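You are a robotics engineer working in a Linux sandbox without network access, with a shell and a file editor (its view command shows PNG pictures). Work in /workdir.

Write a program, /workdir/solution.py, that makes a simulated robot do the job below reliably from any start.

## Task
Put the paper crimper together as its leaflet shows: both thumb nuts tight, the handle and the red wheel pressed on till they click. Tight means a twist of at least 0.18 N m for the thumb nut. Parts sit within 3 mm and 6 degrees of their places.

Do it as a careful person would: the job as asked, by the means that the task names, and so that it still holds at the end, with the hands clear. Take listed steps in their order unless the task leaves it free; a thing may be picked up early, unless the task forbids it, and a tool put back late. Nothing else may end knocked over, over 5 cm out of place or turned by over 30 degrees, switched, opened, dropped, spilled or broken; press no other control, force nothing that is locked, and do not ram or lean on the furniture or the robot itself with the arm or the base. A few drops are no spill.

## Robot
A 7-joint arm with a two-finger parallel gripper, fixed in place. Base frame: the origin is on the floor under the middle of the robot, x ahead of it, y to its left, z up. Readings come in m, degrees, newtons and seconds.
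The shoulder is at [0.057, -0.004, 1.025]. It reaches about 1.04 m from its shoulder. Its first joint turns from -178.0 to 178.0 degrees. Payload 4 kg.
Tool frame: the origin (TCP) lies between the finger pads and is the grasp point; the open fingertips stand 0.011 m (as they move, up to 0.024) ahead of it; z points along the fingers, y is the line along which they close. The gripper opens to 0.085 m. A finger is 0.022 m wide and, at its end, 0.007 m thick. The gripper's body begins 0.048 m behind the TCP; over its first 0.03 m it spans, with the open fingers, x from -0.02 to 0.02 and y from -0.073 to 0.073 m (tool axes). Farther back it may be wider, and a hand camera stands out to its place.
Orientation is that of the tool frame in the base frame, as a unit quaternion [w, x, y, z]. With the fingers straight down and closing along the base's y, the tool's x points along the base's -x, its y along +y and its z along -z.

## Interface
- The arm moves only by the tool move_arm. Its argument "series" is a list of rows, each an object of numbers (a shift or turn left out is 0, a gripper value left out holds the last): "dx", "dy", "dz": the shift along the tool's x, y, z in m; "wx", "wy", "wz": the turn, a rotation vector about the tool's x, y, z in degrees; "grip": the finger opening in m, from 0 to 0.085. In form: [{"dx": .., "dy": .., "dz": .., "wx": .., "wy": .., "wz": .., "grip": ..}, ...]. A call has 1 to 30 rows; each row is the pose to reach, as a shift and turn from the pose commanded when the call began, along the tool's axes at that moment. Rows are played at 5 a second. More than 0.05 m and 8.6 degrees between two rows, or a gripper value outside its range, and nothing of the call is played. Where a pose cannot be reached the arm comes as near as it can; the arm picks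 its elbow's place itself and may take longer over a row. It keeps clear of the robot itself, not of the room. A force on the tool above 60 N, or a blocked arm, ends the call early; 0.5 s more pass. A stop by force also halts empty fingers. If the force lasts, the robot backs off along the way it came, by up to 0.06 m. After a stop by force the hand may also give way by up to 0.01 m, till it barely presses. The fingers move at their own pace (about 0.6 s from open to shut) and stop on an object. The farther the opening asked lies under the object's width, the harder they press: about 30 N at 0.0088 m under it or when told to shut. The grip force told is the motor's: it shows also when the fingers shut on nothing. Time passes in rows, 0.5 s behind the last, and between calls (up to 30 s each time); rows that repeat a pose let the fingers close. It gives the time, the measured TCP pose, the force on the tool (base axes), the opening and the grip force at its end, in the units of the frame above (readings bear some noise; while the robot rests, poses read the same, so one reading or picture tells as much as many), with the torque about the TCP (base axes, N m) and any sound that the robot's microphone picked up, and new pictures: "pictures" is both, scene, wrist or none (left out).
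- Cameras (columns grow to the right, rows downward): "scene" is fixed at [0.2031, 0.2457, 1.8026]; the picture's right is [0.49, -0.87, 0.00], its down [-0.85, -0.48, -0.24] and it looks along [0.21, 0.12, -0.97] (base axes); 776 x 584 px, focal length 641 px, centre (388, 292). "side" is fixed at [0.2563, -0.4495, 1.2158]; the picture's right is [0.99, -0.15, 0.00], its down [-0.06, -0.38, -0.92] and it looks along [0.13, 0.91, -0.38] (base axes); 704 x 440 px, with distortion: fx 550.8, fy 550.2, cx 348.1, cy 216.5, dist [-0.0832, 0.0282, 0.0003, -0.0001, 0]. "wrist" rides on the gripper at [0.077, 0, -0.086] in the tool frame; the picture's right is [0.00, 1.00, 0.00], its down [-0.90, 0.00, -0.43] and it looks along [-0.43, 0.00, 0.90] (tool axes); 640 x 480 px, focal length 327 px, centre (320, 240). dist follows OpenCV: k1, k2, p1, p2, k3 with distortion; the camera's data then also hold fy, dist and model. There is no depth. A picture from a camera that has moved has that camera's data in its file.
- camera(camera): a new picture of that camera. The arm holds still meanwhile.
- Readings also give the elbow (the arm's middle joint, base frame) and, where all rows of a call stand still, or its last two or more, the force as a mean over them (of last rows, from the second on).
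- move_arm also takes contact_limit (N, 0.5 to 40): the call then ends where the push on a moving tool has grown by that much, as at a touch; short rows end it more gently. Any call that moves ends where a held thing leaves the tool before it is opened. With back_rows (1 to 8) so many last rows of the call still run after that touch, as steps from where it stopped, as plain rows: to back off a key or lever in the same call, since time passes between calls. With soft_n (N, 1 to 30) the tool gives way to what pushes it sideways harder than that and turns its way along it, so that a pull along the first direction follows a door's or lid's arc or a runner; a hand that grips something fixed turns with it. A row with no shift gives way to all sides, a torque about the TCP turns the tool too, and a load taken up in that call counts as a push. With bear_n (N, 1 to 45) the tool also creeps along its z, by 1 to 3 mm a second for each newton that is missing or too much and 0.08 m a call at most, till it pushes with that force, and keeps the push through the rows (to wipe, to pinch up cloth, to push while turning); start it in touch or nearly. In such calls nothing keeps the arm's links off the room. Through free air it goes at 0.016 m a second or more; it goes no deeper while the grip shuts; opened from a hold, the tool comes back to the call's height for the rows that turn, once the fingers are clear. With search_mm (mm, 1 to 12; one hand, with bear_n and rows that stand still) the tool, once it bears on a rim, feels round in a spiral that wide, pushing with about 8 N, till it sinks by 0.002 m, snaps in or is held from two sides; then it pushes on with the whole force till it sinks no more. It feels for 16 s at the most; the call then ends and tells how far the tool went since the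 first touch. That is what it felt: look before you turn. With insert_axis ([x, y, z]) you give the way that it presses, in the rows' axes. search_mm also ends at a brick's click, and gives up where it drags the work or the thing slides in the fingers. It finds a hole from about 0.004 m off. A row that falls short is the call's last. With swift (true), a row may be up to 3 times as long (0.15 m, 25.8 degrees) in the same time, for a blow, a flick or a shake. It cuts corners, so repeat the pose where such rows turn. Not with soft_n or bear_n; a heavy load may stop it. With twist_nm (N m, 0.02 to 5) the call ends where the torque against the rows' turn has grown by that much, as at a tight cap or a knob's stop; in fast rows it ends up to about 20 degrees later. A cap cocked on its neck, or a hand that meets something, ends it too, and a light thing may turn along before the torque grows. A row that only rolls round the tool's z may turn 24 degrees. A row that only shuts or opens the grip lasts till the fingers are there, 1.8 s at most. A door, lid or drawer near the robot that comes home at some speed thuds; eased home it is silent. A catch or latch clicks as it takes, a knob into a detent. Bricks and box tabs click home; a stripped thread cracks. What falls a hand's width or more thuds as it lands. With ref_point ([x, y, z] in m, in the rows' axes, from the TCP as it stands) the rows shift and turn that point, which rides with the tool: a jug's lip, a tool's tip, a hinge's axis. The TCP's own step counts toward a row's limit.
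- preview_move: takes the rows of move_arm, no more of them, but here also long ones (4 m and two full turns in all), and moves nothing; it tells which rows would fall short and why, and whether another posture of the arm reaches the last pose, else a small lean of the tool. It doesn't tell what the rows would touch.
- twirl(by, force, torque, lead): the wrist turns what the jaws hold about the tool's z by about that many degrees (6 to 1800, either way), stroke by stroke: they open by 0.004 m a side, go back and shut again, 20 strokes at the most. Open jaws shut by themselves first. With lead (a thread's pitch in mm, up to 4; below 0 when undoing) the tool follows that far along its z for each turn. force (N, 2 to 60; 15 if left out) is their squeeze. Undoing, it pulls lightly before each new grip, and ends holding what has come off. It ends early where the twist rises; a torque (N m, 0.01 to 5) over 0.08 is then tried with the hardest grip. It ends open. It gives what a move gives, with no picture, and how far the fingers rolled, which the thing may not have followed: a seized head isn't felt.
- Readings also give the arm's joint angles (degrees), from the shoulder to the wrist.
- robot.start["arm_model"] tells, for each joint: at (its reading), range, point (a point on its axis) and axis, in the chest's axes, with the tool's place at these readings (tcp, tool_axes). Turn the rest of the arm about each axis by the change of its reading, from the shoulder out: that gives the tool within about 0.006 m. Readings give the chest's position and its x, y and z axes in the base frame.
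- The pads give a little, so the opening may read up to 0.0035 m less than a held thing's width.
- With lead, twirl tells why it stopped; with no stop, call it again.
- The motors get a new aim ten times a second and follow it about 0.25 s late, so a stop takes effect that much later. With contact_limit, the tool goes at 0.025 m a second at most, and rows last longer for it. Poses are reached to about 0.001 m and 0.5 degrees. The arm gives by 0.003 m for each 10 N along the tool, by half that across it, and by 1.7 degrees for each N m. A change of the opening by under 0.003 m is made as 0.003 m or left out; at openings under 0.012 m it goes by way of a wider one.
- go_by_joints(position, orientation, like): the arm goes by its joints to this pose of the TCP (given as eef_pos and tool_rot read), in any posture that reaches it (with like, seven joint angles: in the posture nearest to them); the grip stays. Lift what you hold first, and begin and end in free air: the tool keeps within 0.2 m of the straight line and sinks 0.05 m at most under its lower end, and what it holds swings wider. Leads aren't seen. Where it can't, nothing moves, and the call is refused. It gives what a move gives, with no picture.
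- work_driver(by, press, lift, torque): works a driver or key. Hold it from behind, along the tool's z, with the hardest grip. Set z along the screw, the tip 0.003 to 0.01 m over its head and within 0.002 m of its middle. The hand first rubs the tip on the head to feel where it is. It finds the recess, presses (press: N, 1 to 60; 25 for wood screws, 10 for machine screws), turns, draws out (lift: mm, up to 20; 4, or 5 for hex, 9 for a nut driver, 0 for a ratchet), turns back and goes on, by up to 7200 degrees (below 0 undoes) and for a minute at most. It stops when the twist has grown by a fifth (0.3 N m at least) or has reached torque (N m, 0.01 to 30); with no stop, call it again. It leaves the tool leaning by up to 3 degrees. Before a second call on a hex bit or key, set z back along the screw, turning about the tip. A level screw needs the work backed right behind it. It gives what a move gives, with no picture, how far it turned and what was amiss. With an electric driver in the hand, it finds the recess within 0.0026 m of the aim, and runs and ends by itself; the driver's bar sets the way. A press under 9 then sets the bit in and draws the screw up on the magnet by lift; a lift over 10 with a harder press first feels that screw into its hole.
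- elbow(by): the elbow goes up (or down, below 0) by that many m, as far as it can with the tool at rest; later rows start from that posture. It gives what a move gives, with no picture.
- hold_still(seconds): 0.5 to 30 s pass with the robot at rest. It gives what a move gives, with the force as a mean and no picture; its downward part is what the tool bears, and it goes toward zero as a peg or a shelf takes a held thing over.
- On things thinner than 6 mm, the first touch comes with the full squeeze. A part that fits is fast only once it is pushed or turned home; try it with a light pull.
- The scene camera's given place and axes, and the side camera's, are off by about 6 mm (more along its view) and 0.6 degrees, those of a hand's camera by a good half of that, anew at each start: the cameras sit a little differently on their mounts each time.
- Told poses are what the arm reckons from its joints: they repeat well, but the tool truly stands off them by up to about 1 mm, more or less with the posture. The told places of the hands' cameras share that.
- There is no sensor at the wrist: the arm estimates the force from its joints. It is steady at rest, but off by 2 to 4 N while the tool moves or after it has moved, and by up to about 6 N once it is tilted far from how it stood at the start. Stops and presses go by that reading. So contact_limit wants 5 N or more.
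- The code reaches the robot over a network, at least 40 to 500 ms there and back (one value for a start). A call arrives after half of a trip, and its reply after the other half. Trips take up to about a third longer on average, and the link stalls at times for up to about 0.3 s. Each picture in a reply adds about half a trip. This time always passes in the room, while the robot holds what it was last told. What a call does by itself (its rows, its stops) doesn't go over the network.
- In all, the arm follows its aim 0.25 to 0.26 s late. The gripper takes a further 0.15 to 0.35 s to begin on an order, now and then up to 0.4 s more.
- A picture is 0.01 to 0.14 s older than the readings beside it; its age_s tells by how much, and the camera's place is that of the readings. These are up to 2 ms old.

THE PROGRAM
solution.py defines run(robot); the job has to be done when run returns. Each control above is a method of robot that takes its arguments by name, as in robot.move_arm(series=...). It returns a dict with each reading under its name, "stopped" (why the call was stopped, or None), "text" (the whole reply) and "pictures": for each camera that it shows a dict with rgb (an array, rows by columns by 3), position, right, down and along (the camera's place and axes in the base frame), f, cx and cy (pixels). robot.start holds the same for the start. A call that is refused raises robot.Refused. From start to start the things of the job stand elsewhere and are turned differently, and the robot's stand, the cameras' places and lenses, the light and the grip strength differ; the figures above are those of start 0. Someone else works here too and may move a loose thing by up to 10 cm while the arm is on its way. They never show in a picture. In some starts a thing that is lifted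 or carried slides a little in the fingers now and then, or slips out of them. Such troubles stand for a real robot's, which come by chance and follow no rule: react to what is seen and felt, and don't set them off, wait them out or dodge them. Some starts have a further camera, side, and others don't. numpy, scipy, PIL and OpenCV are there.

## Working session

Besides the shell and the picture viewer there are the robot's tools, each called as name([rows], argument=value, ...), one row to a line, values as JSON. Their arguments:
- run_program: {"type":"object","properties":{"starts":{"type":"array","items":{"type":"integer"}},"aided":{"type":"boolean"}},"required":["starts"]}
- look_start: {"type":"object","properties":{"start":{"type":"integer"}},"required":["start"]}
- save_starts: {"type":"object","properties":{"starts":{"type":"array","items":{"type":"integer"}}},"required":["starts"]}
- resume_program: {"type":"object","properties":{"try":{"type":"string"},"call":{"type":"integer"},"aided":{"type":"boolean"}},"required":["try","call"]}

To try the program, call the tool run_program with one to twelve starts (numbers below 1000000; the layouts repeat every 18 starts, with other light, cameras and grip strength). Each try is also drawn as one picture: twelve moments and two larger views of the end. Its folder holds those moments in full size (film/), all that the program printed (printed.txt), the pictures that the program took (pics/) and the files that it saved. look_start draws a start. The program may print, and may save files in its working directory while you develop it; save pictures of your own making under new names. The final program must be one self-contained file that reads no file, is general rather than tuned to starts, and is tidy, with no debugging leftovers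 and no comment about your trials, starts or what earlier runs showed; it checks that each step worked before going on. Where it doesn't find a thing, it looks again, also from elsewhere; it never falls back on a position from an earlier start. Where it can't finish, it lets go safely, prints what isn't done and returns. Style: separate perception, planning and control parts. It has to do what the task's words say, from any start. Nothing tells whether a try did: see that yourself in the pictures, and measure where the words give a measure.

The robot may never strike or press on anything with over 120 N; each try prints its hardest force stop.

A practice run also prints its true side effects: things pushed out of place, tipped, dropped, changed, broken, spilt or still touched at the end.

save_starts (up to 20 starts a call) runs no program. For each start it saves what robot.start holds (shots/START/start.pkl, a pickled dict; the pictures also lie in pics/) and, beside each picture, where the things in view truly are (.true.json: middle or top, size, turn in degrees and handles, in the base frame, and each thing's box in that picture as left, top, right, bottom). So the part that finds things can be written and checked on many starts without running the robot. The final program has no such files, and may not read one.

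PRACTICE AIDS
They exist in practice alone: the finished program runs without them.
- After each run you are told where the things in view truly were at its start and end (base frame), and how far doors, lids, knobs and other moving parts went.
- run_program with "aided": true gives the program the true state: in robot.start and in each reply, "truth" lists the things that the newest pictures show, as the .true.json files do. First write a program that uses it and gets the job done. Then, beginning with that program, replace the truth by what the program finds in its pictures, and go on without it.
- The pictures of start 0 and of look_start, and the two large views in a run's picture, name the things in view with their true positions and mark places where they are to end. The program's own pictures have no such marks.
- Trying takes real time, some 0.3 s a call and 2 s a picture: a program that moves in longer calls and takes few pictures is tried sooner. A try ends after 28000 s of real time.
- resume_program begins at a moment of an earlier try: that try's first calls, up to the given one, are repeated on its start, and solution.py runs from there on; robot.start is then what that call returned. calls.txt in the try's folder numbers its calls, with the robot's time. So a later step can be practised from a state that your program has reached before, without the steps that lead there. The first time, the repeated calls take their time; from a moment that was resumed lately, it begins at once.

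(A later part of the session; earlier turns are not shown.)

run_program(starts=[336,337,338,339,340,341,342,343,344,345,346,347], aided=true)

```text
start 336: the program ran to its end; ended at 1113 s after 226 calls; force stops 0; side effects: none; picture: runs/031_start336/film.png
truly, at the start (base frame, m): fluted roller middle [0.311, 0.648, 0.762], turned -166.0 degrees; rubber roller middle [0.355, 0.703, 0.762], turned -159.0 degrees; bridge plate middle [0.275, 0.525, 0.76], turned -61.0 degrees; feed table middle [0.731, 0.333, 0.753], turned -44.0 degrees; bearing block middle [0.476, 0.302, 0.75], turned 172.0 degrees; bearing block middle [0.558, 0.212, 0.754], turned -44.0 degrees; feed table middle [0.677, 0.276, 0.753], turned -44.0 degrees; bearing block middle [0.637, 0.215, 0.754], turned -44.0 degrees; bearing block middle [0.598, 0.174, 0.754], turned -44.0 degrees; thumb nut middle [0.656, 0.119, 0.752], turned -114.0 degrees; thumb nut middle [0.732, 0.071, 0.752], turned -33.0 degrees; carrying handle middle [0.767, 0.175, 0.751], turned -43.0 degrees; turning wheel middle [0.719, 0.148, 0.757], turned 19.0 degrees; crimper frame middle [0.516, 0.46, 0.804], turned -45.0 degrees; roller tray middle [0.292, 0.631, 0.751], turned -47.0 degrees
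truly, at the end (base frame, m): fluted roller middle [0.523, 0.452, 0.782], turned 45.0 degrees; rubber roller middle [0.516, 0.46, 0.818], turned -135.0 degrees; bridge plate middle [0.515, 0.46, 0.856], turned -45.0 degrees; feed table middle [0.483, 0.427, 0.803], turned -45.0 degrees; bearing block middle [0.568, 0.408, 0.836], turned 135.0 degrees; bearing block middle [0.464, 0.512, 0.8], turned -45.0 degrees; feed table middle [0.549, 0.493, 0.803], turned -45.0 degrees; bearing block middle [0.464, 0.512, 0.836], turned -45.0 degrees; bearing block middle [0.569, 0.407, 0.8], turned -45.0 degrees; thumb nut middle [0.451, 0.499, 0.863], turned -114.0 degrees; thumb nut middle [0.581, 0.42, 0.863], turned 20.0 degrees; carrying handle middle [0.515, 0.46, 0.873], turned 135.0 degrees; turning wheel middle [0.586, 0.39, 0.782], turned -135.0 degrees; crimper frame middle [0.516, 0.46, 0.804], turned -45.0 degrees; crimper leaflet middle [0.687, 0.654, 0.873], turned -48.0 degrees; roller tray middle [0.292, 0.631, 0.751], turned -47.0 degrees
lower left bearing block: the bearing block left the fingers
lower right bearing block: the bearing block left the fingers
right thumb nut: the thumb nut left the fingers
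The crimper is put together.

start 337: the program ran to its end; ended at 1103 s after 207 calls; force stops 0; side effects: none; picture: runs/031_start337/film.png
truly, at the start (base frame, m): fluted roller middle [0.175, 0.644, 0.762], turned -125.0 degrees; rubber roller middle [0.22, 0.699, 0.762], turned -119.0 degrees; bridge plate middle [0.105, 0.58, 0.76], turned -48.0 degrees; feed table middle [0.573, 0.322, 0.753], turned 132.0 degrees; bearing block middle [0.406, 0.293, 0.75], turned 177.0 degrees; bearing block middle [0.358, 0.268, 0.75], turned -76.0 degrees; feed table middle [0.524, 0.25, 0.753], turned -41.0 degrees; bearing block middle [0.507, 0.165, 0.754], turned -54.0 degrees; bearing block middle [0.45, 0.144, 0.754], turned -41.0 degrees; thumb nut middle [0.532, 0.088, 0.752], turned 15.0 degrees; thumb nut middle [0.565, 0.031, 0.752], turned 159.0 degrees; carrying handle middle [0.58, 0.134, 0.762], turned -41.0 degrees; turning wheel middle [0.617, 0.187, 0.757], turned 60.0 degrees; crimper frame middle [0.375, 0.46, 0.804], turned -45.0 degrees
truly, at the end (base frame, m): fluted roller middle [0.382, 0.452, 0.782], turned -135.0 degrees; rubber roller middle [0.376, 0.459, 0.818], turned -135.0 degrees; bridge plate middle [0.375, 0.459, 0.856], turned -45.0 degrees; feed table middle [0.341, 0.427, 0.803], turned 135.0 degrees; bearing block middle [0.427, 0.407, 0.8], turned -45.0 degrees; bearing block middle [0.322, 0.512, 0.836], turned 135.0 degrees; feed table middle [0.408, 0.493, 0.803], turned -45.0 degrees; bearing block middle [0.427, 0.407, 0.836], turned -45.0 degrees; bearing block middle [0.322, 0.512, 0.8], turned -45.0 degrees; thumb nut middle [0.31, 0.499, 0.863], turned 13.0 degrees; thumb nut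 middle [0.44, 0.42, 0.863], turned 167.0 degrees; carrying handle middle [0.375, 0.459, 0.873], turned -45.0 degrees; turning wheel middle [0.444, 0.389, 0.782], turned 45.0 degrees; crimper frame middle [0.375, 0.459, 0.804], turned -45.0 degrees; crimper leaflet middle [0.5, 0.68, 0.873], turned -50.0 degrees; roller tray middle [0.156, 0.627, 0.751], turned -48.0 degrees
lower left bearing block: the bearing block left the fingers
lower right bearing block: the bearing block left the fingers
upper left bearing block: the bearing block left the fingers
The crimper is put together.

start 338: the program ran to its end; ended at 908 s after 177 calls; force stops 0; side effects: none; picture: runs/031_start338/film.png
truly, at the start (base frame, m): fluted roller middle [0.171, 0.695, 0.762], turned -116.0 degrees; rubber roller middle [0.212, 0.753, 0.762], turned -110.0 degrees; bridge plate middle [0.106, 0.653, 0.76], turned -35.0 degrees; feed table middle [0.588, 0.402, 0.753], turned -45.0 degrees; bearing block middle [0.454, 0.351, 0.754], turned -7.0 degrees; bearing block middle [0.366, 0.358, 0.75], turned 11.0 degrees; feed table middle [0.533, 0.346, 0.753], turned -45.0 degrees; bearing block middle [0.491, 0.286, 0.754], turned -45.0 degrees; bearing block middle [0.451, 0.246, 0.754], turned -45.0 degrees; thumb nut middle [0.583, 0.153, 0.752], turned 157.0 degrees; thumb nut middle [0.548, 0.119, 0.752], turned -35.0 degrees; carrying handle middle [0.612, 0.219, 0.751], turned 89.0 degrees; turning wheel middle [0.654, 0.279, 0.757], turned -45.0 degrees; fittings tray middle [0.559, 0.29, 0.746], turned -45.0 degrees; crimper frame middle [0.375, 0.53, 0.804], turned -45.0 degrees
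truly, at the end (base frame, m): fluted roller middle [0.382, 0.523, 0.782], turned 45.0 degrees; rubber roller middle [0.374, 0.531, 0.818], turned -135.0 degrees; bridge plate middle [0.376, 0.53, 0.856], turned -45.0 degrees; feed table middle [0.341, 0.497, 0.803], turned -45.0 degrees; bearing block middle [0.427, 0.478, 0.836], turned 135.0 degrees; bearing block middle [0.322, 0.583, 0.8], turned -45.0 degrees; feed table middle [0.408, 0.564, 0.803], turned -45.0 degrees; bearing block middle [0.427, 0.478, 0.8], turned -45.0 degrees; bearing block middle [0.322, 0.583, 0.836], turned -45.0 degrees; thumb nut middle [0.31, 0.57, 0.863], turned -129.0 degrees; thumb nut middle [0.44, 0.491, 0.863], turned -29.0 degrees; carrying handle middle [0.376, 0.53, 0.873], turned -45.0 degrees; turning wheel middle [0.444, 0.461, 0.782], turned 45.0 degrees; crimper frame middle [0.375, 0.53, 0.804], turned -45.0 degrees; crimper leaflet middle [0.472, 0.741, 0.873], turned -46.0 degrees; roller tray middle [0.153, 0.678, 0.751], turned -44.0 degrees
The crimper is put together.

start 339: the program ran to its end; ended at 2052 s after 316 calls; force stops 0; side effects: none; picture: runs/031_start339/film.png
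truly, at the start (base frame, m): fluted roller middle [0.103, 0.655, 0.762], turned -133.0 degrees; rubber roller middle [0.144, 0.712, 0.762], turned -126.0 degrees; bridge plate middle [0.052, 0.577, 0.76], turned 119.0 degrees; feed table middle [0.534, 0.317, 0.753], turned -45.0 degrees; bearing block middle [0.384, 0.253, 0.754], turned 1.0 degrees; bearing block middle [0.357, 0.314, 0.75], turned 28.0 degrees; feed table middle [0.479, 0.262, 0.753], turned -45.0 degrees; bearing block middle [0.437, 0.201, 0.754], turned -45.0 degrees; bearing block middle [0.397, 0.161, 0.754], turned -45.0 degrees; thumb nut middle [0.448, 0.12, 0.752], turned -45.0 degrees; thumb nut middle [0.495, 0.074, 0.752], turned -45.0 degrees; carrying handle middle [0.526, 0.141, 0.762], turned -45.0 degrees; turning wheel middle [0.562, 0.177, 0.757], turned 25.0 degrees; crimper frame middle [0.304, 0.46, 0.804], turned -45.0 degrees; roller tray middle [0.085, 0.637, 0.751], turned -44.0 degrees; crimper leaflet middle [0.444, 0.681, 0.873], turned -40.0 degrees
truly, at the end (base frame, m): fluted roller middle [0.311, 0.452, 0.782], turned -135.0 degrees; rubber roller middle [0.303, 0.461, 0.818], turned -135.0 degrees; bridge plate middle [0.304, 0.46, 0.856], turned 135.0 degrees; feed table middle [0.271, 0.426, 0.803], turned 135.0 degrees; bearing block middle [0.252, 0.513, 0.836], turned -45.0 degrees; bearing block middle [0.356, 0.407, 0.836], turned 134.0 degrees; feed table middle [0.338, 0.493, 0.803], turned -45.0 degrees; bearing block middle [0.252, 0.512, 0.8], turned -45.0 degrees; bearing block middle [0.356, 0.407, 0.8], turned -45.0 degrees; thumb nut middle [0.239, 0.499, 0.863], turned -21.0 degrees; thumb nut middle [0.369, 0.42, 0.863], turned -28.0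 degrees; carrying handle middle [0.304, 0.46, 0.873], turned -45.0 degrees; turning wheel middle [0.374, 0.389, 0.782], turned 45.0 degrees; crimper frame middle [0.304, 0.46, 0.804], turned -45.0 degrees; crimper leaflet middle [0.444, 0.681, 0.873], turned -40.0 degrees; roller tray middle [0.085, 0.637, 0.751], turned -44.0 degrees
red wheel: the turning wheel left the fingers
red wheel: the turning wheel left the fingers
red wheel: the turning wheel left the fingers
The crimper is put together.

start 340: the program ran to its end; ended at 1078 s after 208 calls; force stops 0; side effects: none; picture: runs/031_start340/film.png
truly, at the start (base frame, m): fluted roller middle [0.081, 0.639, 0.762], turned -130.0 degrees; rubber roller middle [0.131, 0.689, 0.762], turned -124.0 degrees; bridge plate middle [0.006, 0.581, 0.76], turned -53.0 degrees; feed table middle [0.52, 0.317, 0.753], turned -41.0 degrees; bearing block middle [0.252, 0.342, 0.75], turned -143.0 degrees; bearing block middle [0.275, 0.304, 0.75], turned 117.0 degrees; feed table middle [0.468, 0.258, 0.753], turned -41.0 degrees; bearing block middle [0.48, 0.134, 0.754], turned -125.0 degrees; bearing block middle [0.411, 0.152, 0.754], turned 65.0 degrees; thumb nut middle [0.442, 0.087, 0.752], turned 117.0 degrees; thumb nut middle [0.524, 0.053, 0.752], turned -174.0 degrees; carrying handle middle [0.522, 0.141, 0.762], turned -41.0 degrees; turning wheel middle [0.573, 0.199, 0.757], turned -68.0 degrees; crimper frame middle [0.304, 0.46, 0.804], turned -45.0 degrees; roller tray middle [0.061, 0.624, 0.751], turned -53.0 degrees
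truly, at the end (base frame, m): fluted roller middle [0.31, 0.453, 0.782], turned -135.0 degrees; rubber roller middle [0.304, 0.459, 0.818], turned 45.0 degrees; bridge plate middle [0.305, 0.46, 0.856], turned -45.0 degrees; feed table middle [0.271, 0.427, 0.803], turned 135.0 degrees; bearing block middle [0.356, 0.407, 0.8], turned 135.0 degrees; bearing block middle [0.251, 0.512, 0.836], turned 135.0 degrees; feed table middle [0.337, 0.493, 0.803], turned -45.0 degrees; bearing block middle [0.356, 0.407, 0.836], turned 135.0 degrees; bearing block middle [0.252, 0.512, 0.8], turned 135.0 degrees; thumb nut middle [0.239, 0.499, 0.863], turned 117.0 degrees; thumb nut middle [0.369, 0.42, 0.863], turned -146.0 degrees; carrying handle middle [0.305, 0.46, 0.873], turned -45.0 degrees; turning wheel middle [0.373, 0.39, 0.782], turned 45.0 degrees; crimper frame middle [0.304, 0.46, 0.804], turned -45.0 degrees; crimper leaflet middle [0.46, 0.62, 0.873], turned -46.0 degrees; roller tray middle [0.061, 0.624, 0.751], turned -53.0 degrees
back feed table: the feed table left the fingers
back feed table: the feed table left the fingers
back feed table: it isn't between the fingers
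The crimper is put together.

start 341: the program ran to its end; ended at 937 s after 176 calls; force stops 0; side effects: none; picture: runs/031_start341/film.png
truly, at the start (base frame, m): fluted roller middle [0.185, 0.538, 0.762], turned -105.0 degrees; rubber roller middle [0.22, 0.599, 0.762], turned -97.0 degrees; bridge plate middle [0.1, 0.445, 0.76], turned 166.0 degrees; feed table middle [0.626, 0.214, 0.753], turned -48.0 degrees; bearing block middle [0.503, 0.118, 0.754], turned -60.0 degrees; bearing block middle [0.383, 0.181, 0.75], turned -23.0 degrees; feed table middle [0.568, 0.162, 0.753], turned -48.0 degrees; bearing block middle [0.65, 0.124, 0.754], turned -39.0 degrees; bearing block middle [0.637, -0.009, 0.754], turned -128.0 degrees; thumb nut middle [0.519, 0.037, 0.752], turned 31.0 degrees; thumb nut middle [0.574, -0.027, 0.752], turned -48.0 degrees; carrying handle middle [0.614, 0.048, 0.751], turned 66.0 degrees; turning wheel middle [0.685, 0.089, 0.757], turned -48.0 degrees; fittings tray middle [0.591, 0.104, 0.746], turned -48.0 degrees; crimper frame middle [0.41, 0.354, 0.804], turned -45.0 degrees
truly, at the end (base frame, m): fluted roller middle [0.417, 0.347, 0.782], turned -135.0 degrees; rubber roller middle [0.41, 0.354, 0.818], turned -135.0 degrees; bridge plate middle [0.41, 0.354, 0.856], turned 135.0 degrees; feed table middle [0.376, 0.321, 0.803], turned 135.0 degrees; bearing block middle [0.357, 0.406, 0.8], turned -45.0 degrees; bearing block middle [0.358, 0.407, 0.836], turned 135.0 degrees; feed table middle [0.444, 0.387, 0.803], turned -45.0 degrees; bearing block middle [0.462, 0.301, 0.836], turned 135.0 degrees; bearing block middle [0.462, 0.301, 0.8], turned -45.0 degrees; thumb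 nut middle [0.345, 0.393, 0.863], turned 55.0 degrees; thumb nut middle [0.475, 0.314, 0.863], turned -47.0 degrees; carrying handle middle [0.41, 0.354, 0.873], turned -45.0 degrees; turning wheel middle [0.479, 0.284, 0.782], turned -135.0 degrees; crimper frame middle [0.41, 0.354, 0.804], turned -45.0 degrees; crimper leaflet middle [0.53, 0.578, 0.873], turned -41.0 degrees; roller tray middle [0.169, 0.519, 0.751], turned -38.0 degrees
The crimper is put together.

start 342: the program ran to its end; ended at 834 s after 162 calls; force stops 0; side effects: none; picture: runs/031_start342/film.png
truly, at the start (base frame, m): fluted roller middle [0.203, 0.676, 0.762], turned -156.0 degrees; rubber roller middle [0.249, 0.729, 0.762], turned -150.0 degrees; bridge plate middle [0.188, 0.588, 0.76], turned -46.0 degrees; feed table middle [0.618, 0.383, 0.753], turned -47.0 degrees; bearing block middle [0.489, 0.264, 0.754], turned -146.0 degrees; bearing block middle [0.399, 0.325, 0.75], turned 156.0 degrees; feed table middle [0.569, 0.311, 0.753], turned -45.0 degrees; bearing block middle [0.554, 0.249, 0.754], turned 141.0 degrees; bearing block middle [0.479, 0.214, 0.754], turned 128.0 degrees; thumb nut middle [0.537, 0.17, 0.752], turned -45.0 degrees; thumb nut middle [0.565, 0.105, 0.752], turned -174.0 degrees; carrying handle middle [0.615, 0.191, 0.762], turned -45.0 degrees; turning wheel middle [0.675, 0.241, 0.757], turned -25.0 degrees; fittings tray middle [0.594, 0.255, 0.746], turned -45.0 degrees
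truly, at the end (base frame, m): fluted roller middle [0.417, 0.488, 0.782], turned 45.0 degrees; rubber roller middle [0.41, 0.496, 0.818], turned -135.0 degrees; bridge plate middle [0.411, 0.495, 0.856], turned -45.0 degrees; feed table middle [0.377, 0.462, 0.803], turned -45.0 degrees; bearing block middle [0.358, 0.548, 0.8], turned -45.0 degrees; bearing block middle [0.462, 0.443, 0.836], turned -45.0 degrees; feed table middle [0.443, 0.529, 0.803], turned -45.0 degrees; bearing block middle [0.358, 0.547, 0.836], turned 135.0 degrees; bearing block middle [0.462, 0.443, 0.8], turned 135.0 degrees; thumb nut middle [0.345, 0.535, 0.863], turned -42.0 degrees; thumb nut middle [0.475, 0.455, 0.863], turned 163.0 degrees; carrying handle middle [0.411, 0.495, 0.873], turned -45.0 degrees; turning wheel middle [0.48, 0.426, 0.782], turned -135.0 degrees; crimper frame middle [0.41, 0.495, 0.804], turned -45.0 degrees; crimper leaflet middle [0.544, 0.707, 0.873], turned -50.0 degrees; roller tray middle [0.184, 0.659, 0.751], turned -49.0 degrees
The crimper is put together.

start 343: the program ran to its end; ended at 1064 s after 195 calls; force stops 0; side effects: none; picture: runs/031_start343/film.png
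truly, at the start (base frame, m): fluted roller middle [0.162, 0.658, 0.762], turned -114.0 degrees; rubber roller middle [0.195, 0.72, 0.762], turned -107.0 degrees; bridge plate middle [0.106, 0.581, 0.76], turned -36.0 degrees; feed table middle [0.588, 0.331, 0.753], turned -45.0 degrees; bearing block middle [0.356, 0.326, 0.75], turned 143.0 degrees; bearing block middle [0.391, 0.277, 0.75], turned 57.0 degrees; feed table middle [0.533, 0.276, 0.753], turned -45.0 degrees; bearing block middle [0.517, 0.211, 0.754], turned 180.0 degrees; bearing block middle [0.451, 0.175, 0.754], turned -45.0 degrees; thumb nut middle [0.496, 0.164, 0.752], turned -155.0 degrees; thumb nut middle [0.524, 0.086, 0.752], turned -127.0 degrees; carrying handle middle [0.588, 0.136, 0.751], turned 21.0 degrees; turning wheel middle [0.636, 0.221, 0.757], turned 116.0 degrees; roller tray middle [0.147, 0.637, 0.751], turned -36.0 degrees; crimper frame middle [0.375, 0.46, 0.804], turned -45.0 degrees
truly, at the end (base frame, m): fluted roller middle [0.381, 0.453, 0.782], turned -135.0 degrees; rubber roller middle [0.374, 0.46, 0.818], turned -135.0 degrees; bridge plate middle [0.375, 0.46, 0.856], turned -45.0 degrees; feed table middle [0.341, 0.427, 0.803], turned -45.0 degrees; bearing block middle [0.427, 0.408, 0.836], turned 135.0 degrees; bearing block middle [0.322, 0.512, 0.8], turned -45.0 degrees; feed table middle [0.408, 0.493, 0.803], turned -45.0 degrees; bearing block middle [0.427, 0.408, 0.8], turned 135.0 degrees; bearing block middle [0.322, 0.512, 0.836], turned -45.0 degrees; thumb nut middle [0.31, 0.499, 0.863], turned -140.0 degrees; thumb nut middle [0.44, 0.42, 0.863], turned -156.0 degrees; carrying handle middle [0.375, 0.46, 0.873], turned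 -45.0 degrees; turning wheel middle [0.444, 0.391, 0.782], turned -135.0 degrees; crimper frame middle [0.375, 0.46, 0.804], turned -45.0 degrees; crimper leaflet middle [0.536, 0.651, 0.873], turned -40.0 degrees; roller tray middle [0.147, 0.637, 0.751], turned -36.0 degrees
carrying handle: it isn't between the fingers
The crimper is put together.

start 344: the program ran to its end; ended at 1006 s after 181 calls; force stops 0; side effects: none; picture: runs/031_start344/film.png
truly, at the start (base frame, m): fluted roller middle [0.251, 0.647, 0.762], turned -122.0 degrees; rubber roller middle [0.293, 0.704, 0.762], turned -113.0 degrees; bridge plate middle [0.166, 0.556, 0.76], turned 102.0 degrees; feed table middle [0.659, 0.331, 0.753], turned -45.0 degrees; bearing block middle [0.529, 0.273, 0.754], turned -18.0 degrees; bearing block middle [0.458, 0.223, 0.754], turned -55.0 degrees; feed table middle [0.604, 0.276, 0.753], turned -45.0 degrees; bearing block middle [0.6, 0.192, 0.754], turned 146.0 degrees; bearing block middle [0.586, 0.087, 0.754], turned 171.0 degrees; thumb nut middle [0.573, 0.134, 0.752], turned -45.0 degrees; thumb nut middle [0.644, 0.103, 0.752], turned -166.0 degrees; carrying handle middle [0.651, 0.156, 0.762], turned -45.0 degrees; turning wheel middle [0.703, 0.212, 0.757], turned -39.0 degrees; fittings tray middle [0.629, 0.219, 0.746], turned -45.0 degrees; crimper frame middle [0.445, 0.46, 0.804], turned -45.0 degrees
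truly, at the end (base frame, m): fluted roller middle [0.452, 0.453, 0.782], turned -135.0 degrees; rubber roller middle [0.445, 0.46, 0.818], turned -135.0 degrees; bridge plate middle [0.446, 0.46, 0.856], turned 135.0 degrees; feed table middle [0.413, 0.426, 0.803], turned -45.0 degrees; bearing block middle [0.393, 0.513, 0.8], turned -45.0 degrees; bearing block middle [0.498, 0.407, 0.8], turned -46.0 degrees; feed table middle [0.479, 0.493, 0.803], turned -45.0 degrees; bearing block middle [0.497, 0.407, 0.836], turned 135.0 degrees; bearing block middle [0.394, 0.512, 0.836], turned 135.0 degrees; thumb nut middle [0.381, 0.499, 0.863], turned -57.0 degrees; thumb nut middle [0.511, 0.42, 0.863], turned 138.0 degrees; carrying handle middle [0.446, 0.46, 0.873], turned -45.0 degrees; turning wheel middle [0.515, 0.39, 0.782], turned 45.0 degrees; crimper frame middle [0.446, 0.46, 0.804], turned -45.0 degrees; crimper leaflet middle [0.594, 0.651, 0.873], turned -47.0 degrees; roller tray middle [0.234, 0.629, 0.751], turned -45.0 degrees
left thumb nut: the thumb nut left the fingers
The crimper is put together.

start 345: the program ran to its end; ended at 849 s after 165 calls; force stops 0; side effects: none; picture: runs/031_start345/film.png
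truly, at the start (base frame, m): fluted roller middle [0.46, 0.255, 0.762], turned -166.0 degrees; rubber roller middle [0.53, 0.267, 0.762], turned -159.0 degrees; bridge plate middle [0.365, 0.252, 0.76], turned -88.0 degrees; feed table middle [0.55, -0.232, 0.753], turned -90.0 degrees; bearing block middle [0.4, -0.19, 0.754], turned -90.0 degrees; bearing block middle [0.358, -0.19, 0.754], turned -94.0 degrees; feed table middle [0.472, -0.232, 0.753], turned -90.0 degrees; bearing block middle [0.421, -0.288, 0.754], turned 78.0 degrees; bearing block middle [0.343, -0.245, 0.754], turned -90.0 degrees; thumb nut middle [0.35, -0.31, 0.752], turned -90.0 degrees; thumb nut middle [0.295, -0.14, 0.748], turned -127.0 degrees; carrying handle middle [0.373, -0.363, 0.751], turned 28.0 degrees; turning wheel middle [0.51, -0.365, 0.757], turned -90.0 degrees; crimper frame middle [0.49, 0.01, 0.804], turned -90.0 degrees; crimper leaflet middle [0.713, 0.001, 0.873], turned -89.0 degrees; roller tray middle [0.435, 0.254, 0.751], turned -88.0 degrees
truly, at the end (base frame, m): fluted roller middle [0.49, 0.0, 0.782], turned -180.0 degrees; rubber roller middle [0.49, 0.011, 0.818], turned 180.0 degrees; bridge plate middle [0.49, 0.01, 0.856], turned -90.0 degrees; feed table middle [0.443, 0.011, 0.803], turned 90.0 degrees; bearing block middle [0.49, 0.085, 0.8], turned -90.0 degrees; bearing block middle [0.49, -0.063, 0.836], turned -90.0 degrees; feed table middle [0.537, 0.01, 0.803], turned -90.0 degrees; bearing block middle [0.49, -0.063, 0.8], turned 90.0 degrees; bearing block middle [0.49, 0.085, 0.836], turned -90.0 degrees; thumb nut middle [0.472, 0.084, 0.863], turned -61.0 degrees; thumb nut middle [0.508, -0.064, 0.863], turned -142.0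 degrees; carrying handle middle [0.49, 0.01, 0.873], turned 90.0 degrees; turning wheel middle [0.49, -0.088, 0.782], turned 0.0 degrees; crimper frame middle [0.49, 0.01, 0.804], turned -90.0 degrees; crimper leaflet middle [0.713, 0.001, 0.873], turned -89.0 degrees; roller tray middle [0.435, 0.254, 0.751], turned -88.0 degrees
The crimper is put together.

start 346: the program ran to its end; ended at 918 s after 183 calls; force stops 0; side effects: none; picture: runs/031_start346/film.png
truly, at the start (base frame, m): fluted roller middle [0.216, 0.682, 0.762], turned -141.0 degrees; rubber roller middle [0.258, 0.739, 0.762], turned -131.0 degrees; bridge plate middle [0.149, 0.576, 0.76], turned -78.0 degrees; feed table middle [0.628, 0.362, 0.753], turned -45.0 degrees; bearing block middle [0.514, 0.284, 0.754], turned 122.0 degrees; bearing block middle [0.452, 0.344, 0.75], turned -43.0 degrees; feed table middle [0.574, 0.307, 0.753], turned -45.0 degrees; bearing block middle [0.56, 0.244, 0.754], turned -4.0 degrees; bearing block middle [0.511, 0.204, 0.754], turned -137.0 degrees; thumb nut middle [0.543, 0.165, 0.752], turned -45.0 degrees; thumb nut middle [0.652, 0.154, 0.752], turned -162.0 degrees; carrying handle middle [0.604, 0.215, 0.751], turned 56.0 degrees; turning wheel middle [0.695, 0.24, 0.757], turned -45.0 degrees; crimper frame middle [0.41, 0.495, 0.804], turned -45.0 degrees; fittings tray middle [0.599, 0.25, 0.746], turned -45.0 degrees
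truly, at the end (base frame, m): fluted roller middle [0.417, 0.488, 0.782], turned 45.0 degrees; rubber roller middle [0.41, 0.496, 0.818], turned -135.0 degrees; bridge plate middle [0.41, 0.494, 0.856], turned -45.0 degrees; feed table middle [0.377, 0.461, 0.803], turned -45.0 degrees; bearing block middle [0.358, 0.547, 0.836], turned 135.0 degrees; bearing block middle [0.463, 0.443, 0.836], turned -45.0 degrees; feed table middle [0.443, 0.528, 0.803], turned -45.0 degrees; bearing block middle [0.358, 0.547, 0.8], turned -45.0 degrees; bearing block middle [0.462, 0.443, 0.8], turned -45.0 degrees; thumb nut middle [0.345, 0.534, 0.863], turned -40.0 degrees; thumb nut middle [0.475, 0.455, 0.863], turned -121.0 degrees; carrying handle middle [0.41, 0.494, 0.873], turned 135.0 degrees; turning wheel middle [0.48, 0.426, 0.782], turned -135.0 degrees; crimper frame middle [0.41, 0.495, 0.804], turned -45.0 degrees; crimper leaflet middle [0.579, 0.665, 0.873], turned -42.0 degrees; roller tray middle [0.198, 0.665, 0.751], turned -45.0 degrees
lower left bearing block: the bearing block left the fingers
The crimper is put together.

start 347: the program ran to its end; ended at 872 s after 165 calls; force stops 0; side effects: none; picture: runs/031_start347/film.png
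truly, at the start (base frame, m): fluted roller middle [0.482, 0.353, 0.762], turned -165.0 degrees; rubber roller middle [0.553, 0.358, 0.762], turned -159.0 degrees; bridge plate middle [0.399, 0.376, 0.76], turned -77.0 degrees; feed table middle [0.548, -0.133, 0.753], turned -88.0 degrees; bearing block middle [0.34, -0.011, 0.75], turned -69.0 degrees; bearing block middle [0.412, -0.129, 0.754], turned -115.0 degrees; feed table middle [0.47, -0.135, 0.753], turned -88.0 degrees; bearing block middle [0.414, -0.188, 0.754], turned -77.0 degrees; bearing block middle [0.327, -0.173, 0.754], turned 89.0 degrees; thumb nut middle [0.35, -0.217, 0.752], turned -88.0 degrees; thumb nut middle [0.34, -0.272, 0.752], turned -170.0 degrees; carrying handle middle [0.421, -0.255, 0.762], turned -88.0 degrees; turning wheel middle [0.475, -0.266, 0.757], turned -54.0 degrees; roller tray middle [0.457, 0.355, 0.751], turned -94.0 degrees; crimper frame middle [0.49, 0.11, 0.804], turned -90.0 degrees; crimper leaflet middle [0.737, 0.107, 0.873], turned -92.0 degrees
truly, at the end (base frame, m): fluted roller middle [0.49, 0.101, 0.782], turned 180.0 degrees; rubber roller middle [0.49, 0.111, 0.818], turned 0.0 degrees; bridge plate middle [0.491, 0.109, 0.856], turned -90.0 degrees; feed table middle [0.444, 0.11, 0.803], turned 90.0 degrees; bearing block middle [0.49, 0.036, 0.836], turned -90.0 degrees; bearing block middle [0.49, 0.184, 0.8], turned -90.0 degrees; feed table middle [0.537, 0.109, 0.803], turned -90.0 degrees; bearing block middle [0.49, 0.036, 0.8], turned -90.0 degrees; bearing block middle [0.49, 0.184, 0.836], turned 90.0 degrees; thumb nut middle [0.508, 0.036, 0.863], turned -77.0 degrees; thumb nut middle [0.472, 0.184, 0.863], turned -152.0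 degrees; carrying handle middle [0.491, 0.109, 0.873], turned -90.0 degrees; turning wheel middle [0.49, 0.012, 0.782], turned 0.0 degrees; crimper frame middle [0.49, 0.11, 0.804], turned -90.0 degrees; crimper leaflet middle [0.737, 0.107, 0.873], turned -92.0 degrees; roller tray middle [0.458, 0.355, 0.751], turned -94.0 degrees
back feed table: it isn't between the fingers
The crimper is put together.
```

```bash
cd /workdir; for d in runs/031_*; do echo "$d snaps $(grep -c 'heard: .*snap' $d/log.txt) pops $(grep -c 'heard: .*pop' $d/log.txt) torque $(grep -c 'torque asked' $d/log.txt) reach $(grep -c 'out of reach' $d/log.txt) crack $(grep -c crack $d/log.txt)"; done; cp -r p p_run31; python3 dev/final.py; python3 -c "import solution"; cp solution.py p_run31/solution_final.py
```

```text
runs/031_start336 snaps 2 pops 0 torque 2 reach 0 crack 0
runs/031_start337 snaps 2 pops 0 torque 2 reach 0 crack 0
runs/031_start338 snaps 2 pops 0 torque 2 reach 0 crack 0
runs/031_start339 snaps 2 pops 0 torque 2 reach 0 crack 0
runs/031_start340 snaps 2 pops 0 torque 2 reach 1 crack 0
runs/031_start341 snaps 2 pops 0 torque 2 reach 1 crack 0
runs/031_start342 snaps 2 pops 0 torque 2 reach 0 crack 0
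runs/031_start343 snaps 2 pops 0 torque 2 reach 0 crack 0
runs/031_start344 snaps 2 pops 0 torque 2 reach 0 crack 0
runs/031_start345 snaps 2 pops 0 torque 2 reach 1 crack 0
runs/031_start346 snaps 2 pops 0 torque 2 reach 0 crack 0
runs/031_start347 snaps 2 pops 0 torque 2 reach 0 crack 0
2105 lines; longest 120
unused global _
```

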